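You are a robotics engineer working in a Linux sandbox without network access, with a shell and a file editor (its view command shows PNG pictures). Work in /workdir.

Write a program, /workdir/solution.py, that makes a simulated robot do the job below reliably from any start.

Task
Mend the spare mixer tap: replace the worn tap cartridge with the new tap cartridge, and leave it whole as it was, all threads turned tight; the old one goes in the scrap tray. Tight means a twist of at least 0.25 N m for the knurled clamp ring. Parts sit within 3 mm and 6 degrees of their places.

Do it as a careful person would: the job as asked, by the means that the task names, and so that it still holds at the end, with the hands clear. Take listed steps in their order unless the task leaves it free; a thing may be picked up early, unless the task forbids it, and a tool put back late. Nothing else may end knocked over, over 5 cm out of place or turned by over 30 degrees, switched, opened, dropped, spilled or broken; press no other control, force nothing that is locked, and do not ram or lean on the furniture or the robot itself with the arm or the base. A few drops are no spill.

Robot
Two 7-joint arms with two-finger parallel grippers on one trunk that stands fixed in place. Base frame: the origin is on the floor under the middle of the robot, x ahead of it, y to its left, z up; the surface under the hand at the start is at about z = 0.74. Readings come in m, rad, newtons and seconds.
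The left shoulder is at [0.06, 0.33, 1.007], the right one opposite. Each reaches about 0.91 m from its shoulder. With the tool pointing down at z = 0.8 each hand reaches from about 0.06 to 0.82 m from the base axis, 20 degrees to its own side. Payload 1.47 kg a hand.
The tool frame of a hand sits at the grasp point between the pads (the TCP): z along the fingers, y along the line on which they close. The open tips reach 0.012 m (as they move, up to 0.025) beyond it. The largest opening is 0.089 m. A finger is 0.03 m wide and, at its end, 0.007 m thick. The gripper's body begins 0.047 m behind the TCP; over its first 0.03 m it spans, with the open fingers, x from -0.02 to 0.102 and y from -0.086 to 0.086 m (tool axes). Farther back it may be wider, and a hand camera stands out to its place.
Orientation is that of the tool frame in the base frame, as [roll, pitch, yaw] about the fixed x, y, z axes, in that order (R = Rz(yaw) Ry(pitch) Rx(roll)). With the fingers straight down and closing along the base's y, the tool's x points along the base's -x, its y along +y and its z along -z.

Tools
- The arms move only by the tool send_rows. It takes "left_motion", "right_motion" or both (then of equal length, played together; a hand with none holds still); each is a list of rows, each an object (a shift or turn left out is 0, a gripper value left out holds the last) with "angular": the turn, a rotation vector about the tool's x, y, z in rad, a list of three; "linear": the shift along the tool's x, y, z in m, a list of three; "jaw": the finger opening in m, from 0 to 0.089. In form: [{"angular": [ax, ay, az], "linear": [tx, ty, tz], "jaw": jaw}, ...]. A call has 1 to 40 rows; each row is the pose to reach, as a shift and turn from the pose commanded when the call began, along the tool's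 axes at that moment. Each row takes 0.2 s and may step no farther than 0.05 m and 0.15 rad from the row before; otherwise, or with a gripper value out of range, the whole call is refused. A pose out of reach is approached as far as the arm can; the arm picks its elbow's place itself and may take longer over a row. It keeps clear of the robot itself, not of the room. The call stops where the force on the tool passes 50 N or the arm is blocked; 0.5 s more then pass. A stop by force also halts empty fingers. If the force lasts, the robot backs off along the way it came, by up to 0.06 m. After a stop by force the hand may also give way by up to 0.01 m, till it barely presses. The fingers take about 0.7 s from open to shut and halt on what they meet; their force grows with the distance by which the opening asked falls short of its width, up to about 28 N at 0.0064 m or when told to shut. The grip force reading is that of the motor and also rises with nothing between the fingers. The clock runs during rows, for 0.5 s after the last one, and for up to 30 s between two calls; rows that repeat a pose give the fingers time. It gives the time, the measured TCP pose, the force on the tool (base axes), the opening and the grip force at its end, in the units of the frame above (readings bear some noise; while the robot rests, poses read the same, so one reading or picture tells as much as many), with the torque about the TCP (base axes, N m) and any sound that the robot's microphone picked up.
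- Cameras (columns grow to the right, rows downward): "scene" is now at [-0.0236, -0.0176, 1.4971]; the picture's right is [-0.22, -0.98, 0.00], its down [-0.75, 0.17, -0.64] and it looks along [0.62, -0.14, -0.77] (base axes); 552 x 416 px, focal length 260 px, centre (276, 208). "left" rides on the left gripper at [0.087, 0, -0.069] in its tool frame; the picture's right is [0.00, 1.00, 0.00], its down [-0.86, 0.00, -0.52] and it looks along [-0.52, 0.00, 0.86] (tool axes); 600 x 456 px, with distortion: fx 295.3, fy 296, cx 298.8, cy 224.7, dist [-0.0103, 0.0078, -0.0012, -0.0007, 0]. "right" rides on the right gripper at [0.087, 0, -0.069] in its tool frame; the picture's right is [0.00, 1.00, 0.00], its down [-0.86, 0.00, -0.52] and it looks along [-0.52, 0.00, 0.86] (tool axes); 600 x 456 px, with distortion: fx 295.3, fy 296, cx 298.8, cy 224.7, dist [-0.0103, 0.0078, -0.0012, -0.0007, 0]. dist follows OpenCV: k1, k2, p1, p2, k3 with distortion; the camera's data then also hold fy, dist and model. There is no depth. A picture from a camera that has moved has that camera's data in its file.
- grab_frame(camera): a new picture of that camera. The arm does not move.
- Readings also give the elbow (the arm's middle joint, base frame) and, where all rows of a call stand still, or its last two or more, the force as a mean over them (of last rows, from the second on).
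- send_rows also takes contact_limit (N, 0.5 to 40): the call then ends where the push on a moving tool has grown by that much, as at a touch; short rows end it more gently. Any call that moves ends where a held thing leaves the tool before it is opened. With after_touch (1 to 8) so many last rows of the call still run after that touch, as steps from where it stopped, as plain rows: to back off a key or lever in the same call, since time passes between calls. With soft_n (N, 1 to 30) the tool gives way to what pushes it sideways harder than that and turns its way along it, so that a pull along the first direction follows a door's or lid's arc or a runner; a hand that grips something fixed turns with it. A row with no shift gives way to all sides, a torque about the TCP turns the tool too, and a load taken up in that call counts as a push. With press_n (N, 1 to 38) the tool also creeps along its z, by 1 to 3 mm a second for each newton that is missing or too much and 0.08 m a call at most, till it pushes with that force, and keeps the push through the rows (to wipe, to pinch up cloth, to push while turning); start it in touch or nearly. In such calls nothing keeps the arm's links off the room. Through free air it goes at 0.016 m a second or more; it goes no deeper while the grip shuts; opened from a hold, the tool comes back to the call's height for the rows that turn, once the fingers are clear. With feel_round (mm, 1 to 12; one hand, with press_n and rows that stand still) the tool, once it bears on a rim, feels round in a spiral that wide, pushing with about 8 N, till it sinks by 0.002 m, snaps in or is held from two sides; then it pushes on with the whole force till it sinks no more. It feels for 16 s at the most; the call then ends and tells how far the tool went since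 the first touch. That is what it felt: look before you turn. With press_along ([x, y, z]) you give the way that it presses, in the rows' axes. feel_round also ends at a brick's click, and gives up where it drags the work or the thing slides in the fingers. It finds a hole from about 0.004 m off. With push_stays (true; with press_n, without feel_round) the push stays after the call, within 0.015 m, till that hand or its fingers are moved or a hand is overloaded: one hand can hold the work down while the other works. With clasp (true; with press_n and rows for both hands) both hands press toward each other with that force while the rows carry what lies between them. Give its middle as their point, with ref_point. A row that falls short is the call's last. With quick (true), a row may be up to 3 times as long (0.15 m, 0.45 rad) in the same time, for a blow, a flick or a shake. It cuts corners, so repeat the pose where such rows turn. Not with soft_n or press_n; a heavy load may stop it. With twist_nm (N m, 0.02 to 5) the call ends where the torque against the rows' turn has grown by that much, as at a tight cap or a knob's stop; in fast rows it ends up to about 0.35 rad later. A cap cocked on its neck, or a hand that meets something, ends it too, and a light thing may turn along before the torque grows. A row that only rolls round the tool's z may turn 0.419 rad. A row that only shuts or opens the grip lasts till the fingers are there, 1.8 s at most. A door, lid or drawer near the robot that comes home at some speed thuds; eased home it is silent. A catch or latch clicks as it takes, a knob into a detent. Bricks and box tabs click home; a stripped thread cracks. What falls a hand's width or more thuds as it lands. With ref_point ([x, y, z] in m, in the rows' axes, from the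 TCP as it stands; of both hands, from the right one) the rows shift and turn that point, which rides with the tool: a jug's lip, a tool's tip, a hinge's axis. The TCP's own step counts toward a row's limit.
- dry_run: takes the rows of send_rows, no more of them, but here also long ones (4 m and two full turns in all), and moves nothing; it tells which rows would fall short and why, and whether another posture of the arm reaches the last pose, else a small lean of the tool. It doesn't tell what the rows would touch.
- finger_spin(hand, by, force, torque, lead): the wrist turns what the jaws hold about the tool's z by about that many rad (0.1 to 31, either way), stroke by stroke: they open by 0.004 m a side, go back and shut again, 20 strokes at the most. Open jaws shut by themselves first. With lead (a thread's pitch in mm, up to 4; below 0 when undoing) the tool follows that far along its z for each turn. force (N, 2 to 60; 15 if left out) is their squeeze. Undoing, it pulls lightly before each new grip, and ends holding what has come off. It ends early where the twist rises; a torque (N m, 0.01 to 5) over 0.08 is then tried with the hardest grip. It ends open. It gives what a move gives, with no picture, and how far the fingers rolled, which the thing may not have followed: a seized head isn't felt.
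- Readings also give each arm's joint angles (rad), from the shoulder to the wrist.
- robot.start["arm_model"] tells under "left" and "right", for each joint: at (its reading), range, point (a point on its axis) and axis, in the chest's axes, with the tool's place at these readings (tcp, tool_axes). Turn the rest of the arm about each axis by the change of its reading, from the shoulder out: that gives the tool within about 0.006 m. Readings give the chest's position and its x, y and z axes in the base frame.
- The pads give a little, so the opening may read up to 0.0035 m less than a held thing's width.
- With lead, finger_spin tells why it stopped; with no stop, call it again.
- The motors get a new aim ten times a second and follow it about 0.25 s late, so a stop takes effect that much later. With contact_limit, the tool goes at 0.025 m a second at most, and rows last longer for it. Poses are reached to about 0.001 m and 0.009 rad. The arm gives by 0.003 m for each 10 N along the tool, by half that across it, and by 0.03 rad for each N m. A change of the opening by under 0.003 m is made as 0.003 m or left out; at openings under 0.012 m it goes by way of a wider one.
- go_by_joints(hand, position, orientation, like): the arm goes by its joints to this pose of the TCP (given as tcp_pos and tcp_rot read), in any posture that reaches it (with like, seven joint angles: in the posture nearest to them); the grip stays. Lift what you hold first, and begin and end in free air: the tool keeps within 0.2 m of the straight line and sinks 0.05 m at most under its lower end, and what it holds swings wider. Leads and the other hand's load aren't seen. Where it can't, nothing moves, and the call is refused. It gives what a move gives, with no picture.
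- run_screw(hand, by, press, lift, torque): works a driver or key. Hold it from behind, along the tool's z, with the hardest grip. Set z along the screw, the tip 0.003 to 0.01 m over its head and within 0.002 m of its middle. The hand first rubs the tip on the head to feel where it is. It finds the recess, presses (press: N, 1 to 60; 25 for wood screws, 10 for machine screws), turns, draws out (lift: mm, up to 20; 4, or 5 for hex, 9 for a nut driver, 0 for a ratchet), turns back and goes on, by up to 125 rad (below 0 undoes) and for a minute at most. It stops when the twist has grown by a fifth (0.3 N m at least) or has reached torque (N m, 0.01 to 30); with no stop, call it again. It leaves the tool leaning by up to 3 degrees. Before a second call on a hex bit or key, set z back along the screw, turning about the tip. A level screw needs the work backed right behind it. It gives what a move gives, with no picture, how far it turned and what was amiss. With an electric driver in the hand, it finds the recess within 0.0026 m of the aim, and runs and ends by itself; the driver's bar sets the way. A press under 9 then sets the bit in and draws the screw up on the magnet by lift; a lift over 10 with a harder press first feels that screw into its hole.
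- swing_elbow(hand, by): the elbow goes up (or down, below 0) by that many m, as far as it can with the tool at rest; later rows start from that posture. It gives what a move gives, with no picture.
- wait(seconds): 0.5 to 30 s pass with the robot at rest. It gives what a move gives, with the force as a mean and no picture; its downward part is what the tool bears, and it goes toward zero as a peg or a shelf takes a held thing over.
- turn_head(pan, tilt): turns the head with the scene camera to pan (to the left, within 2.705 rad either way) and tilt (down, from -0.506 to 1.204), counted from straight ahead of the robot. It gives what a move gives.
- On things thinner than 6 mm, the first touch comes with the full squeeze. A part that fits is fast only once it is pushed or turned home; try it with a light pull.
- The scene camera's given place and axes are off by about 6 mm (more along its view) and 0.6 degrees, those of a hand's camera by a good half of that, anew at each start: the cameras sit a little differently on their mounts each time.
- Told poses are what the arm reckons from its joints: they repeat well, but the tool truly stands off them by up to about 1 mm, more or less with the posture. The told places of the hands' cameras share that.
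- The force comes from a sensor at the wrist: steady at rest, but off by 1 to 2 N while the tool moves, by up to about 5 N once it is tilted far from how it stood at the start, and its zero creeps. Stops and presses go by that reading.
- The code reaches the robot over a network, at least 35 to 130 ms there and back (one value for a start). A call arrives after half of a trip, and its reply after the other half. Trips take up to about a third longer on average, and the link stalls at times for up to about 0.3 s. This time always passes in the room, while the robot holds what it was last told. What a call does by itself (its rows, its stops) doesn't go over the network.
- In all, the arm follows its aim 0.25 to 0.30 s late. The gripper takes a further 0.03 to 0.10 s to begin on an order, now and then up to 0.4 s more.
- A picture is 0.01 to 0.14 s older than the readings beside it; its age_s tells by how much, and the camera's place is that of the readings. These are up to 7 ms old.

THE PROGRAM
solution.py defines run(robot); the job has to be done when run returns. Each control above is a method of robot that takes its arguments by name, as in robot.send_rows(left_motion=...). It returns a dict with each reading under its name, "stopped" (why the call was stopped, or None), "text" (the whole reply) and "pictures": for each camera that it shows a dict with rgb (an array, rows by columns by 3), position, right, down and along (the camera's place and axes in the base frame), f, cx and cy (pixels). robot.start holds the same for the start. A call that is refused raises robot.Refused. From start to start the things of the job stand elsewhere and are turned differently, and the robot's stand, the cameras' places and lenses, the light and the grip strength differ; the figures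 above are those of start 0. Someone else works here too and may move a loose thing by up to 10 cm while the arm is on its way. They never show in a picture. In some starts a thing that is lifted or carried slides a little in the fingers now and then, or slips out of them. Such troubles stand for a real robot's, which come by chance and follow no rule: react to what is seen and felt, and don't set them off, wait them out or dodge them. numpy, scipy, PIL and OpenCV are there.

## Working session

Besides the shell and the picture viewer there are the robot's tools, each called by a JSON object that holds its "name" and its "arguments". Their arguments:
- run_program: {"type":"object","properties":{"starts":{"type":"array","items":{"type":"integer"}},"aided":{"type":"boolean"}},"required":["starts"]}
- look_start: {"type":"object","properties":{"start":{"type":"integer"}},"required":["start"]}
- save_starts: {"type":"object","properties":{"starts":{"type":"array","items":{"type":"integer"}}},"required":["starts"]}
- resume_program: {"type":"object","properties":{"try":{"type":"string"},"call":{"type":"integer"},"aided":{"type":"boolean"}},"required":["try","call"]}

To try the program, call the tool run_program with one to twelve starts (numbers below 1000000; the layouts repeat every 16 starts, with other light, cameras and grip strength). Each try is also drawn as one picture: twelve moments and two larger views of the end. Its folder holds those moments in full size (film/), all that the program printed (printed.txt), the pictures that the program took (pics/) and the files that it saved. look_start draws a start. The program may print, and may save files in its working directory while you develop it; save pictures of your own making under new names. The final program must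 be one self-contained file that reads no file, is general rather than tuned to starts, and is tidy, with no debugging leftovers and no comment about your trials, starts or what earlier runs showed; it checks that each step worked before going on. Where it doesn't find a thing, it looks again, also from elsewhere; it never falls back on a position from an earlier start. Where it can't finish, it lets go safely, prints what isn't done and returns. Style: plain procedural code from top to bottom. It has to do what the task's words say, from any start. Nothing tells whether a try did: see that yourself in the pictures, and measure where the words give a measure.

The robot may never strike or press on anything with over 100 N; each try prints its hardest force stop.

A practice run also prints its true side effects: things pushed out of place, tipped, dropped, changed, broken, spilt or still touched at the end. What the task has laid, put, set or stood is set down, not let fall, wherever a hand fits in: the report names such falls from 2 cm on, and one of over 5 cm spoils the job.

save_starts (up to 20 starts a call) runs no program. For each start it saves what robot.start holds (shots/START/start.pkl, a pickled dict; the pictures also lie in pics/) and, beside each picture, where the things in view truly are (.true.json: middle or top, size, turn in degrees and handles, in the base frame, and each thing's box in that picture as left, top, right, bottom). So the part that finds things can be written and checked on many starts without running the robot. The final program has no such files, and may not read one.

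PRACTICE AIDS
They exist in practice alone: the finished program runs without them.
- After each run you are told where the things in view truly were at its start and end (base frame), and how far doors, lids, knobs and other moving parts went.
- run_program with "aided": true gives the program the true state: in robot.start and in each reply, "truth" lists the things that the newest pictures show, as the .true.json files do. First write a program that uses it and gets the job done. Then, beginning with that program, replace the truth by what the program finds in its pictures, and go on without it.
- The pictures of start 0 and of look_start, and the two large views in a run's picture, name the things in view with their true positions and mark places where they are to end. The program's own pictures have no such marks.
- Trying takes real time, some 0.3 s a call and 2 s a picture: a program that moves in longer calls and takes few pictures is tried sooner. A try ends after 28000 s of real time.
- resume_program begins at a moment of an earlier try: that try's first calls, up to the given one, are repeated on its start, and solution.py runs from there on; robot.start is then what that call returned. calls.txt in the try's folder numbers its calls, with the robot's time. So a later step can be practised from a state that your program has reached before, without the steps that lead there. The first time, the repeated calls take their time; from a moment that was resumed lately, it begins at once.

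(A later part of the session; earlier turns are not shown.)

{"name": "run_program", "arguments": {"starts": [8,10,12,14,15,16,17,18,19,20,22,24], "aided": true}}

```text
start 8: the program ran to its end; ended at 472 s after 273 calls; force stops 0; side effects: none; picture: runs/014_start8/film.png
truly, at the start (base frame, m): new tap cartridge middle [0.402, 0.035, 0.777], turned -103.0 degrees; tap handle middle [0.6, -0.11, 0.887], turned -90.0 degrees; tap cover middle [0.6, -0.08, 0.854], turned -90.0 degrees; tap scrap top [0.467, -0.068, 0.744], turned -53.0 degrees; swivel spout middle [0.472, 0.31, 0.815], turned -90.0 degrees; valve knob middle [0.48, 0.165, 0.751], turned -90.0 degrees; carbon cartridge middle [0.52, 0.235, 0.78], turned -90.0 degrees; sediment cartridge middle [0.565, 0.165, 0.78], turned -90.0 degrees; scrap tray middle [0.467, -0.068, 0.751], turned -53.0 degrees; mineral cartridge middle [0.61, 0.235, 0.78], turned -90.0 degrees; housing seal middle [0.495, 0.375, 0.758], turned -90.0 degrees
truly, at the end (base frame, m): new tap cartridge middle [0.599, -0.08, 0.856], turned -90.0 degrees; tap handle middle [0.6, -0.11, 0.887], turned -91.0 degrees; tap cover middle [0.6, -0.08, 0.854], turned -90.0 degrees; worn tap cartridge middle [0.465, -0.067, 0.781], turned -90.0 degrees; tap scrap top [0.467, -0.068, 0.744], turned -53.0 degrees; tap leaflet middle [0.805, -0.044, 0.873], turned -94.0 degrees; scrap tray middle [0.467, -0.068, 0.751], turned -53.0 degrees; sediment cartridge middle [0.565, 0.165, 0.78], turned -90.0 degrees; valve knob middle [0.48, 0.165, 0.751], turned -90.0 degrees; mineral cartridge middle [0.61, 0.235, 0.78], turned -90.0 degrees; swivel spout middle [0.472, 0.31, 0.815], turned -90.0 degrees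; carbon cartridge middle [0.52, 0.235, 0.78], turned -90.0 degrees; housing seal middle [0.495, 0.375, 0.758], turned -90.0 degrees; housing seal middle [0.495, 0.46, 0.758], turned -90.0 degrees; seal board middle [0.495, 0.46, 0.752], turned -90.0 degrees; housing seal middle [0.495, 0.545, 0.758], turned -90.0 degrees

start 10: the program ran to its end; ended at 461 s after 275 calls; force stops 0; side effects: none; picture: runs/014_start10/film.png
truly, at the start (base frame, m): new tap cartridge middle [0.595, 0.105, 0.777], turned 148.0 degrees; tap handle middle [0.6, -0.11, 0.887], turned -90.0 degrees; tap cover middle [0.6, -0.08, 0.854], turned -90.0 degrees; tap scrap top [0.495, -0.255, 0.744], turned -90.0 degrees; scrap tray middle [0.495, -0.255, 0.751], turned -90.0 degrees; swivel spout middle [0.472, 0.31, 0.815], turned -90.0 degrees; carbon cartridge middle [0.52, 0.235, 0.78], turned -90.0 degrees; valve knob middle [0.48, 0.165, 0.751], turned -90.0 degrees; sediment cartridge middle [0.565, 0.165, 0.78], turned -90.0 degrees; mineral cartridge middle [0.61, 0.235, 0.78], turned -90.0 degrees
truly, at the end (base frame, m): new tap cartridge middle [0.598, -0.08, 0.856], turned -90.0 degrees; tap handle middle [0.6, -0.11, 0.887], turned -90.0 degrees; tap cover middle [0.6, -0.08, 0.854], turned -90.0 degrees; worn tap cartridge middle [0.494, -0.255, 0.781], turned -90.0 degrees; tap scrap top [0.495, -0.255, 0.744], turned -90.0 degrees; tap leaflet middle [0.827, -0.158, 0.873], turned -94.0 degrees; scrap tray middle [0.495, -0.255, 0.751], turned -90.0 degrees; sediment cartridge middle [0.565, 0.165, 0.78], turned -90.0 degrees; valve knob middle [0.48, 0.165, 0.751], turned -90.0 degrees; swivel spout middle [0.472, 0.31, 0.815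], turned -90.0 degrees; mineral cartridge middle [0.61, 0.235, 0.78], turned -90.0 degrees; carbon cartridge middle [0.52, 0.235, 0.78], turned -90.0 degrees; housing seal middle [0.495, 0.375, 0.758], turned -90.0 degrees; housing seal middle [0.495, 0.46, 0.758], turned -90.0 degrees; seal board middle [0.495, 0.46, 0.752], turned -90.0 degrees; housing seal middle [0.495, 0.545, 0.758], turned -90.0 degrees

start 12: the program ran to its end; ended at 483 s after 273 calls; force stops 0; side effects: none; picture: runs/014_start12/film.png
truly, at the start (base frame, m): new tap cartridge middle [0.442, 0.051, 0.777], turned -90.0 degrees; tap handle middle [0.6, -0.11, 0.887], turned -90.0 degrees; tap cover middle [0.6, -0.08, 0.854], turned -90.0 degrees; tap scrap top [0.495, -0.255, 0.744], turned -90.0 degrees; scrap tray middle [0.495, -0.255, 0.751], turned -90.0 degrees; valve knob middle [0.48, 0.165, 0.751], turned -90.0 degrees; sediment cartridge middle [0.565, 0.165, 0.78], turned -90.0 degrees; swivel spout middle [0.472, 0.31, 0.815], turned -90.0 degrees; carbon cartridge middle [0.52, 0.235, 0.78], turned -90.0 degrees
truly, at the end (base frame, m): new tap cartridge middle [0.599, -0.079, 0.856], turned -88.0 degrees; tap handle middle [0.601, -0.11, 0.888], turned -89.0 degrees; tap cover middle [0.6, -0.08, 0.854], turned -90.0 degrees; worn tap cartridge middle [0.493, -0.255, 0.781], turned -90.0 degrees; tap scrap top [0.495, -0.255, 0.744], turned -90.0 degrees; tap leaflet middle [0.78, -0.106, 0.873], turned -93.0 degrees; scrap tray middle [0.495, -0.255, 0.751], turned -90.0 degrees; sediment cartridge middle [0.565, 0.165, 0.78], turned -90.0 degrees; valve knob middle [0.48, 0.165, 0.751], turned -90.0 degrees; mineral cartridge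 middle [0.61, 0.235, 0.78], turned -90.0 degrees; swivel spout middle [0.472, 0.31, 0.815], turned -90.0 degrees; carbon cartridge middle [0.52, 0.235, 0.78], turned -90.0 degrees; housing seal middle [0.495, 0.375, 0.758], turned -90.0 degrees; housing seal middle [0.495, 0.46, 0.758], turned -90.0 degrees; seal board middle [0.495, 0.46, 0.752], turned -90.0 degrees; housing seal middle [0.495, 0.545, 0.758], turned -90.0 degrees

start 14: the program ran to its end; ended at 477 s after 273 calls; force stops 0; side effects: none; picture: runs/014_start14/film.png
truly, at the start (base frame, m): new tap cartridge middle [0.594, 0.1, 0.777], turned 45.0 degrees; tap handle middle [0.6, -0.11, 0.887], turned -90.0 degrees; tap cover middle [0.6, -0.08, 0.854], turned -90.0 degrees; tap scrap top [0.495, -0.255, 0.744], turned -90.0 degrees; scrap tray middle [0.495, -0.255, 0.751], turned -90.0 degrees; valve knob middle [0.48, 0.165, 0.751], turned -90.0 degrees; swivel spout middle [0.472, 0.31, 0.815], turned -90.0 degrees; carbon cartridge middle [0.52, 0.235, 0.78], turned -90.0 degrees; sediment cartridge middle [0.565, 0.165, 0.78], turned -90.0 degrees; mineral cartridge middle [0.61, 0.235, 0.78], turned -90.0 degrees
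truly, at the end (base frame, m): new tap cartridge middle [0.599, -0.08, 0.856], turned -90.0 degrees; tap handle middle [0.6, -0.11, 0.887], turned -90.0 degrees; tap cover middle [0.6, -0.08, 0.854], turned -90.0 degrees; worn tap cartridge middle [0.494, -0.255, 0.781], turned -90.0 degrees; tap scrap top [0.495, -0.255, 0.744], turned -90.0 degrees; tap leaflet middle [0.846, -0.108, 0.873], turned -85.0 degrees; scrap tray middle [0.495, -0.255, 0.751], turned -90.0 degrees; sediment cartridge middle [0.565, 0.165, 0.78], turned -90.0 degrees; valve knob middle [0.48, 0.165, 0.751], turned -90.0 degrees; swivel spout middle [0.472, 0.31, 0.815], turned -90.0 degrees; mineral cartridge middle [0.61, 0.235, 0.78], turned -90.0 degrees; carbon cartridge middle [0.52, 0.235, 0.78], turned -90.0 degrees; housing seal middle [0.495, 0.375, 0.758], turned -90.0 degrees; housing seal middle [0.495, 0.46, 0.758], turned -90.0 degrees; seal board middle [0.495, 0.46, 0.752], turned -90.0 degrees; housing seal middle [0.495, 0.545, 0.758], turned -90.0 degrees

start 15: the program ran to its end; ended at 463 s after 273 calls; force stops 0; side effects: none; picture: runs/014_start15/film.png
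truly, at the start (base frame, m): new tap cartridge middle [0.605, 0.104, 0.777], turned 54.0 degrees; tap handle middle [0.65, -0.06, 0.887], turned -90.0 degrees; tap cover middle [0.65, -0.03, 0.854], turned -90.0 degrees; tap scrap top [0.545, -0.205, 0.744], turned -90.0 degrees; scrap tray middle [0.545, -0.205, 0.751], turned -90.0 degrees
truly, at the end (base frame, m): new tap cartridge middle [0.649, -0.03, 0.856], turned -90.0 degrees; tap handle middle [0.65, -0.06, 0.888], turned -90.0 degrees; tap cover middle [0.65, -0.03, 0.854], turned -90.0 degrees; worn tap cartridge middle [0.546, -0.206, 0.781], turned -90.0 degrees; tap scrap top [0.545, -0.205, 0.744], turned -90.0 degrees; tap leaflet middle [0.885, -0.084, 0.873], turned -78.0 degrees; scrap tray middle [0.545, -0.205, 0.751], turned -90.0 degrees; sediment cartridge middle [0.615, 0.215, 0.78], turned -90.0 degrees; valve knob middle [0.53, 0.215, 0.751], turned -90.0 degrees; mineral cartridge middle [0.66, 0.285, 0.78], turned -90.0 degrees; carbon cartridge middle [0.57, 0.285, 0.78], turned -90.0 degrees; swivel spout middle [0.522, 0.36, 0.815], turned -90.0 degrees; housing seal middle [0.545, 0.425, 0.758], turned -90.0 degrees

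start 16: the program ran to its end; ended at 494 s after 274 calls; force stops 0; side effects: none; picture: runs/014_start16/film.png
truly, at the start (base frame, m): new tap cartridge middle [0.48, 0.002, 0.777], turned 27.0 degrees; tap handle middle [0.65, -0.06, 0.887], turned -90.0 degrees; tap cover middle [0.65, -0.03, 0.854], turned -90.0 degrees; tap scrap top [0.545, -0.205, 0.744], turned -90.0 degrees; valve knob middle [0.53, 0.215, 0.751], turned -90.0 degrees; swivel spout middle [0.522, 0.36, 0.815], turned -90.0 degrees; carbon cartridge middle [0.57, 0.285, 0.78], turned -90.0 degrees; sediment cartridge middle [0.615, 0.215, 0.78], turned -90.0 degrees
truly, at the end (base frame, m): new tap cartridge middle [0.648, -0.03, 0.856], turned -92.0 degrees; tap handle middle [0.65, -0.06, 0.888], turned -90.0 degrees; tap cover middle [0.65, -0.03, 0.854], turned -90.0 degrees; worn tap cartridge middle [0.543, -0.205, 0.781], turned -90.0 degrees; tap scrap top [0.545, -0.205, 0.744], turned -90.0 degrees; tap leaflet middle [0.871, -0.017, 0.873], turned -77.0 degrees; scrap tray middle [0.545, -0.205, 0.751], turned -90.0 degrees; sediment cartridge middle [0.615, 0.215, 0.78], turned -90.0 degrees; valve knob middle [0.53, 0.215, 0.751], turned -90.0 degrees; mineral cartridge middle [0.66, 0.285, 0.78], turned -90.0 degrees; carbon cartridge middle [0.57, 0.285, 0.78], turned -90.0 degrees; swivel spout middle [0.522, 0.36, 0.815], turned -90.0 degrees; housing seal middle [0.545, 0.425, 0.758], turned -90.0 degrees

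start 17: the program ran to its end; ended at 367 s after 266 calls; force stops 14, the hardest at 76 N; side effects: none; picture: runs/014_start17/film.png
truly, at the start (base frame, m): new tap cartridge middle [0.582, 0.121, 0.777], turned -150.0 degrees; tap handle middle [0.7, 0.09, 0.887], turned -90.0 degrees; tap cover middle [0.7, 0.12, 0.854], turned -90.0 degrees; tap scrap top [0.574, 0.224, 0.744], turned 78.0 degrees; valve knob middle [0.58, 0.365, 0.751], turned -90.0 degrees; scrap tray middle [0.574, 0.224, 0.751], turned 78.0 degrees; swivel spout middle [0.572, 0.51, 0.815], turned -90.0 degrees
truly, at the end (base frame, m): new tap cartridge middle [0.631, 0.113, 0.777], turned -122.0 degrees; tap handle middle [0.7, 0.09, 0.889], turned -90.0 degrees; tap cover middle [0.7, 0.12, 0.856], turned -90.0 degrees; tap scrap top [0.574, 0.224, 0.744], turned 78.0 degrees; tap leaflet middle [0.92, 0.182, 0.873], turned -83.0 degrees; scrap tray middle [0.574, 0.224, 0.751], turned 78.0 degrees; sediment cartridge middle [0.665, 0.365, 0.78], turned -90.0 degrees; valve knob middle [0.58, 0.365, 0.751], turned -90.0 degrees; mineral cartridge middle [0.71, 0.435, 0.78], turned -90.0 degrees; carbon cartridge middle [0.62, 0.435, 0.78], turned -90.0 degrees; swivel spout middle [0.572, 0.51, 0.815], turned -90.0 degrees

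start 18: the program ran to its end; ended at 487 s after 276 calls; force stops 0; side effects: none; picture: runs/014_start18/film.png
truly, at the start (base frame, m): new tap cartridge middle [0.467, 0.174, 0.777], turned 94.0 degrees; tap handle middle [0.65, 0.09, 0.887], turned -90.0 degrees; tap cover middle [0.65, 0.12, 0.854], turned -90.0 degrees; tap scrap top [0.555, 0.075, 0.744], turned 8.0 degrees; scrap tray middle [0.555, 0.075, 0.751], turned 8.0 degrees
truly, at the end (base frame, m): tap handle middle [0.651, 0.09, 0.887], turned -90.0 degrees; tap cover middle [0.65, 0.12, 0.854], turned -90.0 degrees; worn tap cartridge middle [0.553, 0.075, 0.781], turned -90.0 degrees; tap scrap top [0.555, 0.075, 0.744], turned 8.0 degrees; tap leaflet middle [0.829, 0.194, 0.873], turned -90.0 degrees; scrap tray middle [0.555, 0.075, 0.751], turned 8.0 degrees; sediment cartridge middle [0.615, 0.365, 0.78], turned -90.0 degrees; valve knob middle [0.53, 0.365, 0.751], turned -90.0 degrees; mineral cartridge middle [0.66, 0.435, 0.78], turned -90.0 degrees; carbon cartridge middle [0.57, 0.435, 0.78], turned -90.0 degrees; swivel spout middle [0.522, 0.51, 0.815], turned -90.0 degrees; plate tier middle [0.54, -0.408, 0.761], turned -90.0 degrees

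start 19: the program ran to its end; ended at 478 s after 278 calls; force stops 0; side effects: none; picture: runs/014_start19/film.png
truly, at the start (base frame, m): new tap cartridge middle [0.371, 0.125, 0.777], turned 147.0 degrees; tap handle middle [0.6, 0.04, 0.887], turned -90.0 degrees; tap cover middle [0.6, 0.07, 0.854], turned -90.0 degrees; tap scrap top [0.495, -0.105, 0.744], turned -90.0 degrees; scrap tray middle [0.495, -0.105, 0.751], turned -90.0 degrees; valve knob middle [0.48, 0.315, 0.751], turned -90.0 degrees
truly, at the end (base frame, m): tap handle middle [0.601, 0.04, 0.887], turned -89.0 degrees; tap cover middle [0.6, 0.07, 0.854], turned -90.0 degrees; worn tap cartridge middle [0.493, -0.105, 0.781], turned -90.0 degrees; tap scrap top [0.495, -0.105, 0.744], turned -90.0 degrees; tap leaflet middle [0.823, 0.047, 0.873], turned -97.0 degrees; scrap tray middle [0.495, -0.105, 0.751], turned -90.0 degrees; sediment cartridge middle [0.565, 0.315, 0.78], turned -90.0 degrees; valve knob middle [0.48, 0.315, 0.751], turned -90.0 degrees; mineral cartridge middle [0.61, 0.385, 0.78], turned -90.0 degrees; carbon cartridge middle [0.52, 0.385, 0.78], turned -90.0 degrees; plate tier middle [0.49, -0.458, 0.761], turned -90.0 degrees; swivel spout middle [0.472, 0.46, 0.815], turned -90.0 degrees
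264.4 MOVED late slip washer [ 0.369 -0.08 ] [ 0.307 -0.011] {'name': 'slip washer', 'centre': [0.307, -0.011, 0.742], 'size': [0.029, 0.029, 0.005], 'yaw': -90.0, 'tilt': 0, 'foot_top_z': [0.74, 0.745]}

start 20: the program ran to its end; ended at 469 s after 273 calls; force stops 0; side effects: none; picture: runs/014_start20/film.png
truly, at the start (base frame, m): new tap cartridge middle [0.372, 0.021, 0.777], turned -44.0 degrees; tap handle middle [0.6, -0.11, 0.887], turned -90.0 degrees; tap cover middle [0.6, -0.08, 0.854], turned -90.0 degrees; tap scrap top [0.496, -0.042, 0.744], turned -54.0 degrees; valve knob middle [0.48, 0.165, 0.751], turned -90.0 degrees; sediment cartridge middle [0.565, 0.165, 0.78], turned -90.0 degrees; swivel spout middle [0.472, 0.31, 0.815], turned -90.0 degrees; carbon cartridge middle [0.52, 0.235, 0.78], turned -90.0 degrees; scrap tray middle [0.496, -0.042, 0.751], turned -54.0 degrees
truly, at the end (base frame, m): new tap cartridge middle [0.599, -0.08, 0.856], turned -90.0 degrees; tap handle middle [0.601, -0.11, 0.887], turned -90.0 degrees; tap cover middle [0.6, -0.08, 0.854], turned -90.0 degrees; worn tap cartridge middle [0.494, -0.041, 0.781], turned -90.0 degrees; tap scrap top [0.496, -0.042, 0.744], turned -54.0 degrees; tap leaflet middle [0.795, -0.135, 0.873], turned -83.0 degrees; scrap tray middle [0.496, -0.042, 0.751], turned -54.0 degrees; sediment cartridge middle [0.565, 0.165, 0.78], turned -90.0 degrees; valve knob middle [0.48, 0.165, 0.751], turned -90.0 degrees; swivel spout middle [0.472, 0.31, 0.815], turned -90.0 degrees; mineral cartridge middle [0.61, 0.235, 0.78], turned -90.0 degrees; carbon cartridge middle [0.52, 0.235, 0.78], turned -90.0 degrees; housing seal middle [0.495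, 0.375, 0.758], turned -90.0 degrees; housing seal middle [0.495, 0.46, 0.758], turned -90.0 degrees; seal board middle [0.495, 0.46, 0.752], turned -90.0 degrees; housing seal middle [0.495, 0.545, 0.758], turned -90.0 degrees

start 22: the program ran to its end; ended at 443 s after 249 calls; force stops 0; side effects: none; picture: runs/014_start22/film.png
truly, at the start (base frame, m): new tap cartridge middle [0.415, -0.058, 0.777], turned 104.0 degrees; tap handle middle [0.6, 0.04, 0.887], turned -90.0 degrees; tap cover middle [0.6, 0.07, 0.854], turned -90.0 degrees; tap scrap top [0.495, -0.105, 0.744], turned -90.0 degrees; scrap tray middle [0.495, -0.105, 0.751], turned -90.0 degrees; valve knob middle [0.48, 0.315, 0.751], turned -90.0 degrees; sediment cartridge middle [0.565, 0.315, 0.78], turned -90.0 degrees; carbon cartridge middle [0.52, 0.385, 0.78], turned -90.0 degrees; swivel spout middle [0.472, 0.46, 0.815], turned -90.0 degrees
truly, at the end (base frame, m): new tap cartridge middle [0.599, 0.07, 0.856], turned -90.0 degrees; heat stop ring middle [0.6, 0.069, 0.866], turned -90.0 degrees; tap handle middle [0.461, 0.049, 0.753], turned -90.0 degrees; knurled clamp ring middle [0.6, 0.07, 0.851], turned 149.0 degrees; tap cover middle [0.491, 0.16, 0.759], turned -90.0 degrees; worn tap cartridge middle [0.494, -0.105, 0.781], turned -90.0 degrees; tap scrap top [0.495, -0.105, 0.744], turned -90.0 degrees; scrap tray middle [0.495, -0.105, 0.751], turned -90.0 degrees; plate tier middle [0.49, -0.458, 0.761], turned -90.0 degrees; valve knob middle [0.48, 0.315, 0.751], turned -90.0 degrees; sediment cartridge middle [0.565, 0.315, 0.78], turned -90.0 degrees
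443.2 LOST at tap {'name': 'tap cover', 'centre': [0.491, 0.16, 0.759], 'size': [0.048, 0.048, 0.038], 'yaw': -90.0, 'tilt': 0, 'foot_top_z': [0.74, 0.778]}

start 24: the program ran to its end; ended at 472 s after 273 calls; force stops 0; side effects: none; picture: runs/014_start24/film.png
truly, at the start (base frame, m): new tap cartridge middle [0.402, 0.035, 0.777], turned -103.0 degrees; tap handle middle [0.6, -0.11, 0.887], turned -90.0 degrees; tap cover middle [0.6, -0.08, 0.854], turned -90.0 degrees; tap scrap top [0.467, -0.068, 0.744], turned -53.0 degrees; valve knob middle [0.48, 0.165, 0.751], turned -90.0 degrees; swivel spout middle [0.472, 0.31, 0.815], turned -90.0 degrees; carbon cartridge middle [0.52, 0.235, 0.78], turned -90.0 degrees; sediment cartridge middle [0.565, 0.165, 0.78], turned -90.0 degrees; scrap tray middle [0.467, -0.068, 0.751], turned -53.0 degrees; mineral cartridge middle [0.61, 0.235, 0.78], turned -90.0 degrees; housing seal middle [0.495, 0.375, 0.758], turned -90.0 degrees
truly, at the end (base frame, m): new tap cartridge middle [0.598, -0.08, 0.856], turned -90.0 degrees; tap handle middle [0.6, -0.11, 0.888], turned -90.0 degrees; tap cover middle [0.6, -0.08, 0.854], turned -90.0 degrees; worn tap cartridge middle [0.465, -0.067, 0.781], turned -90.0 degrees; tap scrap top [0.467, -0.068, 0.744], turned -53.0 degrees; tap leaflet middle [0.805, -0.044, 0.873], turned -94.0 degrees; scrap tray middle [0.467, -0.068, 0.751], turned -53.0 degrees; sediment cartridge middle [0.565, 0.165, 0.78], turned -90.0 degrees; valve knob middle [0.48, 0.165, 0.751], turned -90.0 degrees; swivel spout middle [0.472, 0.31, 0.815], turned -90.0 degrees; mineral cartridge middle [0.61, 0.235, 0.78], turned -90.0 degrees; carbon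 cartridge middle [0.52, 0.235, 0.78], turned -90.0 degrees; housing seal middle [0.495, 0.375, 0.758], turned -90.0 degrees; housing seal middle [0.495, 0.46, 0.758], turned -90.0 degrees; seal board middle [0.495, 0.46, 0.752], turned -90.0 degrees; housing seal middle [0.495, 0.545, 0.758], turned -90.0 degrees
```

```bash
cd /workdir; ls; ls runs; cat dev/aided1.py
```

```text
dev
pics
runs
shots
solution.py
start0
summ.py
002_start0
003_start0
004_start0
005_start0
006_start0
007_start0
008_start0
009_start0
010_start0
011_start0
012_start0
013_start0
013_start1
013_start2
013_start3
013_start4
013_start6
014_start10
014_start12
014_start14
014_start15
014_start16
014_start17
014_start18
014_start19
014_start20
014_start22
014_start24
014_start8
import pickle
import numpy as np
from scipy.spatial.transform import Rotation
TABLE=0.74
DOWN=np.diag([-1.,1,-1])
SIDE={'left':1,'right':-1}
CAM=np.array([0.087,0,-0.069]); ALONG=np.array([-0.517,0,0.856])
S={'cmd':{},'truth':{},'log':[]}
def ori(yaw,tilt=0): return Rotation.from_euler('ZY',[yaw,-tilt],degrees=True).as_matrix()@DOWN
def tip(w): return np.sqrt(0.055**2-(w/2-0.0089)**2)-0.030
def note(r,tag=''):
    S['r']=r
    for l in r['text'].split('\n'):
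        if not any(l.startswith(k) for k in ('clock','left_','right_','chest','head','left joints','right joints','stopped','stops so','fingers rolled','strokes')): print('   >>',r['clock'],l[:150])
    if r['stopped'] and 'changed by as much' not in r['stopped']: print('   STOP',r['clock'],r['stopped'][:150])
    return r
def pose(h):
    r=S['r']
    return np.array(r[h+'_tcp_pos'],float), Rotation.from_euler('xyz',r[h+'_tcp_rot']).as_matrix()
def heading(h,p): return np.degrees(np.arctan2(p[1]-SIDE[h]*0.33,p[0]-0.06))
def unwrap(h,p,yaw):
    mid=heading(h,p)+SIDE[h]*180
    return mid+(yaw-mid+180)%360-180
def sync(h):
    p,R=pose(h)
    yaw=np.degrees(np.arctan2(-R[0,1],R[1,1]))
    mid=heading(h,p)+SIDE[h]*(180+np.degrees(S['r'][h+'_joint angles'][6]))
    S['cmd'][h]=[p,R,mid+(yaw-mid+180)%360-180,np.degrees(np.arctan2(R[2,0],-R[2,2]))*-1]
def move(robot,h,p=None,yaw=None,tilt=0,jaw=None,step=0.03,**kw):
    p0,R0,y0,t0=S['cmd'][h]
    p=p0 if p is None else np.array(p,float)
    y1=y0 if yaw is None else unwrap(h,p,yaw)
    n=int(max(1,np.ceil(np.linalg.norm(p-p0)/step),np.ceil(np.hypot(y1-y0,tilt-t0)/7.5)))
    per=40 if abs(y1-y0)<170 else 22
    for a in range(0,n,per):
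        pc,Rc=S['cmd'][h][:2]
        rows=[]
        for i in range(a+1,min(n,a+per)+1):
            k=i/n; q=p0+(p-p0)*k; y=y0+(y1-y0)*k; t=t0+(tilt-t0)*k
            rows.append({'linear':(Rc.T@(q-pc)).tolist(),'angular':Rotation.from_matrix(Rc.T@ori(y,t)).as_rotvec().tolist()})
            if jaw is not None: rows[-1]['jaw']=jaw
        r=note(robot.send_rows(**{h+'_motion':rows},**kw))
        if r['stopped'] or 'out of reach' in r['text']:
            sync(h); return r
        S['cmd'][h]=[q,ori(y,t),y,t]
    return r
def vert(robot,h,z,**kw):
    p=S['cmd'][h][0]; return move(robot,h,[p[0],p[1],z],**kw)
def grip(robot,h,jaw): return note(robot.send_rows(**{h+'_motion':[{'jaw':jaw}]}))[h+'_gripper_width']
def snap(robot,h,tag):
    r=robot.grab_frame(camera=h)
    for t in r['truth']:
        if any(s in t['name'] for s in ('tap','ring','washer','scrap')): S['truth'][t['name']]=t
    S['log'].append({'tag':tag,'hand':h,'pic':r['pictures'][h],'truth':r['truth'],'r':{k:v for k,v in S['r'].items() if k not in('pictures','truth','arm_model')}})
    return r
def axis(name):
    t=S['truth'][name]; c=np.array(t['centre'][:2]); a=np.radians(t['yaw'])
    if 'cartridge' in name: c=c-0.0016*np.array([np.sin(a),-np.cos(a)])
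    if 'handle' in name: c=c-0.030*np.array([np.cos(a),np.sin(a)])
    return c
def inhand(h,name,tag):
    t=S['truth'][name]; p,R=pose(h)
    d=R.T@(np.array([*axis(name),t['centre'][2]])-p)
    print('%.0f'%S['r']['clock'],tag,name,'in hand',np.round(d*1000,1),'yaw',round((t['yaw']-S['cmd'][h][2]+180)%360-180),'tilt',t['tilt'],'w',S['r'][h+'_gripper_width'],'g',S['r'][h+'_grip_force'])
    return d,t
def look(robot,h,target,dist,yaw,tilt,tag):
    R=ori(yaw,tilt)
    move(robot,h,np.array(target)-R@(ALONG*dist+CAM),yaw,tilt); return snap(robot,h,tag)
PARTS={'tap handle':(0.040,0.874,0.026,0.005),'tap cover':(0.048,0.835,0.038,0.013),'heat stop ring':(0.027,0.863,0.006,0.001),
 'knurled clamp ring':(0.041,0.839,0.024,0.004),'slip washer':(0.0285,0.855,0.005,0.001),'worn tap cartridge':(0.010,0.819,0.074,0.057),'new tap cartridge':(0.010,0.819,0.074,0.057)}
import builtins
def print(*a):
    with open('log.txt','a') as f: builtins.print(*a,file=f)
    if any(k in str(a[0]) for k in ('LOST','MOVED')): builtins.print(S['r']['clock'],*a)
class Lost(Exception): pass
def carry(robot,h,name,xy,yaw,z,tag):
    vert(robot,h,z,step=0.015); snap(robot,h,'held '+name); d0,t0=inhand(h,name,'lifted')
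    move(robot,h,[*xy,z],yaw); snap(robot,h,'held '+name); d1,t1=inhand(h,name,tag)
    if S['r'][h+'_gripper_width']<0.005:
        note(robot.wait(seconds=2)); move(robot,h,[0.42,0,1.05],SIDE[h]*20,jaw=0.089); snap(robot,h,'lost'); snap(robot,'scene','lost'); print('LOST',tag,S['truth'][name]); raise Lost
    return d1
def run(robot):
    try: job(robot)
    except Lost: pass
    pickle.dump(S['log'],open('log.pkl','wb'))
def job(robot):
    note(robot.start)
    for t in robot.start['truth']: S['truth'][t['name']]=t
    for h in ('left','right'):
        p=[0.42,SIDE[h]*0.17,1.08]
        note(robot.go_by_joints(hand=h,position=p,orientation=Rotation.from_matrix(ori(0)).as_euler('xyz').tolist(),like=[0.3,-0.3,0.1,1.9,0,1.4,-2.7])); sync(h)
    for h in ('left','right'): snap(robot,h,'survey')
    snap(robot,'scene','survey')
    c=axis('tap cover')
    h='left' if c[1]>0 else 'right'; o='right' if h=='left' else 'left'; s=SIDE[h]
    move(robot,o,[0.25,-s*0.36,1.08])
    for yaw in (0,90,270):
        look(robot,h,[*c,0.82],0.24,s*yaw,0,'tap')
    Y=s*90
    busy=[(axis('new tap cartridge'),0.11),(np.array(S['truth']['tap scrap']['top'][:2]),0.12),(c,0.14),(c+[-0.12,0.245],0.09)]
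    spots={}
    for name in list(PARTS)[:5]:
        best=None
        for x in np.arange(c[0]-0.29,c[0]-0.1,0.01):
            for y in np.arange(c[1]-0.22,c[1]+0.22,0.01):
                q=np.array([x,y]); m=min(np.linalg.norm(q-b)-r for b,r in busy)
                if 'handle' in name: m=min(m,min(np.linalg.norm(q-[0,0.06]-b)-r for b,r in busy)+0.02)
                sc=min(m,0)*10-np.linalg.norm(q-c)
                if best is None or sc>best[0]: best=(sc,q)
        spots[name]=best[1]; busy.append((best[1],0.08))
        if 'handle' in name: busy.append((best[1]-[0,0.06],0.06))
    print(h,spots)
    for name in list(PARTS)[:6]:
        w,foot,ht,up=PARTS[name]; z=foot+up+tip(w)
        vert(robot,h,0.96); move(robot,h,[*c,0.96],Y,jaw=w+0.014); snap(robot,h,'over '+name)
        vert(robot,h,z+0.006,step=0.015); vert(robot,h,z,step=0.003,contact_limit=6)
        grip(robot,h,0); snap(robot,h,'seated '+name); inhand(h,name,'seated'); print('  F',S['r'][h+'_ft_force'])
        if 'clamp' in name:
            r=note(robot.finger_spin(hand=h,by=-1,force=60,lead=-1.5)); sync(h); rolled=1
            for k in range(8):
                a=heading(h,c)+s*320; b=heading(h,c)+s*40
                a,b=min(a,b),max(a,b)
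                zz=z+min(rolled/6.283*0.0015,0.0045)
                grip(robot,h,0.055); move(robot,h,[*c,zz],a); grip(robot,h,0)
                rolled+=np.radians(b-a); move(robot,h,[*c,z+min(rolled/6.283*0.0015,0.0045)],b)
                r=vert(robot,h,S['cmd'][h][0][2]+0.004,step=0.001,contact_limit=6) if rolled>12 else None
                print('rolled',rolled,S['r'][h+'_ft_force'],S['r'][h+'_moment'],r and r['stopped'] is None)
                if r and not r['stopped']: break
        r=vert(robot,h,S['cmd'][h][0][2]+0.012,step=0.002,contact_limit=30)
        top=0.897+up+tip(w)+0.012 if 'cartridge' not in name else 0.862+up+tip(w)
        if 'worn' in name: spots[name]=np.array(S['truth']['tap scrap']['top'][:2])
        d=carry(robot,h,name,spots[name],Y,top,'at spot')
        zt=TABLE+d[2]+ht/2
        vert(robot,h,zt+0.010); vert(robot,h,zt-0.004,step=0.002,contact_limit=3); snap(robot,h,'down '+name); inhand(h,name,'down')
        grip(robot,h,w+0.014); vert(robot,h,TABLE+ht+0.045); snap(robot,h,'parked '+name); spots[name]=axis(name)
    for name in ['new tap cartridge']+list(PARTS)[4::-1]:
        w,foot,ht,up=PARTS[name]; z=TABLE+up+tip(w)
        q=axis(name); yaw=Y; end=Y
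        if 'cartridge' in name:
            opts=[(abs(unwrap(h,q,S['truth'][name]['yaw']+90+k)-heading(h,q)-s*100),k) for k in (0,90,180,270)]
            k=min(opts)[1]; yaw=S['truth'][name]['yaw']+90+k; end=k
        vert(robot,h,0.93)
        for it in range(3):
            was=q
            move(robot,h,[*q,0.93 if it==0 else TABLE+ht+0.06],yaw,jaw=w+0.014); snap(robot,h,'far '+name); q=axis(name)
            if np.linalg.norm(q-was)>0.003: print('MOVED',name,was,q,S['truth'][name]); continue
            vert(robot,h,TABLE+ht+0.045); snap(robot,h,'near '+name); q=axis(name)
            if np.linalg.norm(q-was)>0.003: print('MOVED late',name,was,q,S['truth'][name]); continue
            break
        vert(robot,h,z+0.006,step=0.015); vert(robot,h,z,step=0.003,contact_limit=6)
        grip(robot,h,0); snap(robot,h,'gripped '+name); inhand(h,name,'gripped')
        top=0.897+up+tip(w)+0.004 if 'cartridge' not in name else 0.858+up+tip(w)
        d=carry(robot,h,name,c,end,top,'at tap')
        R=S['cmd'][h][1]; q=c-(R@d)[:2]
        move(robot,h,[*q,top]); 
        zt=foot+ht/2+d[2]
        r=vert(robot,h,zt-0.003,step=0.002,contact_limit=8); snap(robot,h,'fitted '+name); inhand(h,name,'fitted'); print('  foot',S['truth'][name]['foot_top_z'][0]-foot,r[h+'_ft_force'])
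        if 'cover' in name or 'cartridge' in name or 'handle' in name:
            note(robot.send_rows(**{h+'_motion':[{}]*10},press_n=21 if 'cover' in name else 12)); sync(h)
        if 'clamp' in name:
            zz=S['cmd'][h][0][2]
            for k in range(8):
                r=note(robot.finger_spin(hand=h,by=26,force=25,lead=1.5,torque=0.4)); sync(h); print(r.get('fingers rolled'),r['stopped'])
                if r['stopped']: break
        grip(robot,h,w+0.014); vert(robot,h,0.96,step=0.015); move(robot,h,[*c,0.96],Y); snap(robot,h,'after '+name)
```

```bash
cd /workdir; cat runs/014_start17/log.txt | cut -c1-260 | head -220
```

```text
left {'tap handle': array([0.59, 0.01]), 'tap cover': array([0.51, 0.03]), 'heat stop ring': array([0.47, 0.12]), 'knurled clamp ring': array([ 0.53, -0.05]), 'slip washer': array([0.45, 0.2 ])}
31 seated tap handle in hand [-0.  -0.4 16.1] yaw -180 tilt 2 w 0.0399 g 27.9
  F [-0.2, -0.1, 0.5]
34 lifted tap handle in hand [-0.4 -0.6 15.7] yaw -180 tilt 2 w 0.0399 g 28.1
36 at spot tap handle in hand [ 0.2  0.5 15.5] yaw -180 tilt 2 w 0.0399 g 27.8
40 down tap handle in hand [ 0.4 -0.1 15.6] yaw -180 tilt 2 w 0.0399 g 27.9
50 seated tap cover in hand [-0.5 -0.2 17. ] yaw -180 tilt 0 w 0.0483 g 27.5
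  F [0.1, -0.1, 0.1]
   >> 52.3 heard: pop
54 lifted tap cover in hand [-0.6 -0.2 16.9] yaw -180 tilt 0 w 0.0483 g 27.7
56 at spot tap cover in hand [-1.1  0.2 22.4] yaw -180 tilt 0 w 0.0483 g 27.8
60 down tap cover in hand [-0.6 -0.2 23.2] yaw -180 tilt 0 w 0.0483 g 27.4
70 seated heat stop ring in hand [ 0.4  0.4 23.1] yaw -180 tilt 0 w 0.0269 g 28.8
  F [-0.2, -0.2, 0.0]
74 lifted heat stop ring in hand [ 0.4 -0.4 22.7] yaw -180 tilt 0 w 0.0269 g 27.2
76 at spot heat stop ring in hand [ 0.4 -0.4 22.5] yaw -180 tilt 0 w 0.0269 g 28.4
80 down heat stop ring in hand [ 0.4 -0.2 23. ] yaw -180 tilt 0 w 0.0269 g 28.0
90 seated knurled clamp ring in hand [ 0.1 -0.4 15.6] yaw -180 tilt 0 w 0.0407 g 27.5
  F [3.0, -0.9, 0.4]
rolled 5.886921905584122 [0.4, 2.4, -0.1] [-0.02, 0.01, 0.01] None
rolled 10.773843811168245 [-1.9, 4.0, 0.9] [0.23, 0.09, -0.03] None
rolled 15.660765716752367 [-0.4, 1.9, -1.8] [0.08, -0.1, -0.03] True
   STOP 166.7 stopped in row 4 (left hand): the arm was blocked; the commanded pose is now the measured one
167 lifted knurled clamp ring in hand [-4.3 -0.  31.5] yaw 146 tilt 0 w 0.0416 g 28.2
   STOP 168.2 stopped in row 5 (left hand): the force on the tool passed its limit at 56 N (the readings are from after the stop); the commanded pose is now the mea
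168 at spot knurled clamp ring in hand [-3.   0.9 38.9] yaw 135 tilt 0 w 0.0225 g 2.1
   STOP 169.5 stopped in row 4 (left hand): the force on the tool passed its limit at 57 N (the readings are from after the stop); the commanded pose is now the mea
170 down knurled clamp ring in hand [-1.8 -1.2 37.9] yaw 138 tilt 0 w 0.0168 g 27.2
   STOP 173.4 stopped in row 3 (left hand): the force on the tool passed its limit at 56 N (the readings are from after the stop); the commanded pose is now the mea
187 seated slip washer in hand [ 0.3 -0.2 23.8] yaw -179 tilt 0 w 0.0416 g 27.7
  F [3.4, -1.0, 0.0]
   STOP 191.1 stopped in row 3 (left hand): the arm was blocked; the commanded pose is now the measured one
191 lifted slip washer in hand [ 3.  -0.  34.6] yaw -180 tilt 0 w 0.0221 g 0.8
   STOP 192.0 stopped in row 1 (left hand): the held thing left the tool; the commanded pose is now the measured one
192 at spot slip washer in hand [ 3.5 -1.3 35. ] yaw -180 tilt 0 w 0.0172 g 28.1
   STOP 193.3 stopped in row 3 (left hand): the force on the tool passed its limit at 58 N (the readings are from after the stop); the commanded pose is now the mea
194 down slip washer in hand [ 2.6  0.6 34.5] yaw -180 tilt 0 w 0.0168 g 28.0
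   STOP 196.5 stopped in row 4 (left hand): the force on the tool passed its limit at 76 N (the readings are from after the stop); the commanded pose is now the mea
205 seated worn tap cartridge in hand [ 0.4  0.7 44.2] yaw -180 tilt 1 w 0.0092 g 27.9
  F [-3.1, -0.4, 0.4]
   STOP 208.3 stopped in row 3 (left hand): the arm was blocked; the commanded pose is now the measured one
208 lifted worn tap cartridge in hand [ 0.1 -0.1 44. ] yaw 180 tilt 0 w 0.0088 g 28.4
   STOP 209.4 stopped in row 3 (left hand): the force on the tool passed its limit at 53 N (the readings are from after the stop); the commanded pose is now the mea
209 at spot worn tap cartridge in hand [ 0.2 -0.5 44.7] yaw 180 tilt 2 w 0.0092 g 27.7
   STOP 210.7 stopped in row 3 (left hand): the force on the tool passed its limit at 75 N (the readings are from after the stop); the commanded pose is now the mea
212 down worn tap cartridge in hand [ 0.1  0.3 43.5] yaw 180 tilt 0 w 0.0092 g 27.7
222 gripped new tap cartridge in hand [-1.8 -0.1 44.3] yaw 90 tilt 0 w 0.0092 g 27.4
224 lifted new tap cartridge in hand [-1.9  0.4 44.1] yaw 90 tilt 0 w 0.0092 g 28.4
227 at tap new tap cartridge in hand [-14.3   0.9  42. ] yaw 90 tilt 33 w 0.0092 g 28.3
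230 fitted new tap cartridge in hand [-18.7   0.4  39.4] yaw 90 tilt 48 w 0.0088 g 28.2
  foot 0.04300000000000004 [-2.1, -0.6, 0.7]
   >> 233.6 heard: thud
   STOP 240.7 stopped in row 4 (left hand): the force on the tool passed its limit at 70 N (the readings are from after the stop); the commanded pose is now the mea
   STOP 242.1 stopped in row 4 (left hand): the force on the tool passed its limit at 59 N (the readings are from after the stop); the commanded pose is now the mea
244 gripped slip washer in hand [-1.3  2.3 34.5] yaw -176 tilt 0 w 0.0168 g 27.8
246 lifted slip washer in hand [-1.   1.4 38.4] yaw -176 tilt 0 w 0.0168 g 28.0
247 at tap slip washer in hand [-0.2 -0.6 38.3] yaw -176 tilt 0 w 0.0172 g 28.0
252 fitted slip washer in hand [-0.8 -0.1 35.3] yaw -176 tilt 0 w 0.0168 g 28.0
  foot 0.0 [-0.8, -0.6, -0.4]
   STOP 259.8 stopped in row 5 (left hand): the force on the tool passed its limit at 54 N (the readings are from after the stop); the commanded pose is now the mea
   STOP 261.5 stopped in row 4 (left hand): the force on the tool passed its limit at 56 N (the readings are from after the stop); the commanded pose is now the mea
264 gripped knurled clamp ring in hand [-1.  -0.7 -7.2] yaw -17 tilt 0 w 0.0468 g 25.7
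   STOP 266.6 stopped in row 6 (left hand): the force on the tool passed its limit at 52 N (the readings are from after the stop); the commanded pose is now the mea
267 lifted knurled clamp ring in hand [-1.1  1.3 -5.3] yaw -17 tilt 0 w 0.0473 g 28.3
   STOP 267.7 stopped in row 3 (left hand): the force on the tool passed its limit at 50 N (the readings are from after the stop); the commanded pose is now the mea
268 at tap knurled clamp ring in hand [-1.2  0.7 -5. ] yaw -17 tilt 0 w 0.0473 g 27.9
   STOP 269.2 stopped in row 3 (left hand): the force on the tool passed its limit at 59 N (the readings are from after the stop); the commanded pose is now the mea
270 fitted knurled clamp ring in hand [-1.2  0.5 -4.5] yaw -17 tilt 0 w 0.0473 g 27.9
  foot 0.0030000000000000027 [-5.0, 0.3, -3.0]
   STOP 283.4 the twist at the wrist rose to the torque asked for
0.0 the twist at the wrist rose to the torque asked for
296 gripped heat stop ring in hand [-0.4  0.2 23.3] yaw -180 tilt 0 w 0.0273 g 27.8
299 lifted heat stop ring in hand [-0.5 -0.3 23.5] yaw -180 tilt 0 w 0.0273 g 28.5
301 at tap heat stop ring in hand [-0.4  0.4 23.5] yaw -180 tilt 0 w 0.0273 g 27.8
307 fitted heat stop ring in hand [ 0.1 -0.7 22.7] yaw 180 tilt 0 w 0.0273 g 28.4
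  foot 0.0040000000000000036 [-0.9, -0.5, 0.6]
320 gripped tap cover in hand [-0.1 -0.3 16.9] yaw -180 tilt 0 w 0.0483 g 27.3
323 lifted tap cover in hand [-0.6 -0.2 17. ] yaw -180 tilt 0 w 0.0483 g 27.8
325 at tap tap cover in hand [-0.3  0.3 17.3] yaw -180 tilt 0 w 0.0483 g 27.7
333 fitted tap cover in hand [-0.4  0.1 16.9] yaw -180 tilt 0 w 0.0483 g 27.7
  foot 0.0020000000000000018 [-3.1, 0.3, 5.5]
350 gripped tap handle in hand [-0.2  0.5 11. ] yaw -180 tilt 0 w 0.0399 g 27.5
354 lifted tap handle in hand [ 0.  -0.5 11.4] yaw -180 tilt 0 w 0.0399 g 27.3
356 at tap tap handle in hand [-0.5  0.1 11.4] yaw -180 tilt 0 w 0.0399 g 28.2
361 fitted tap handle in hand [-0.3 -0.1 11.5] yaw 180 tilt 0 w 0.0399 g 27.7
  foot 0.0010000000000000009 [-0.6, -0.9, 0.2]
```

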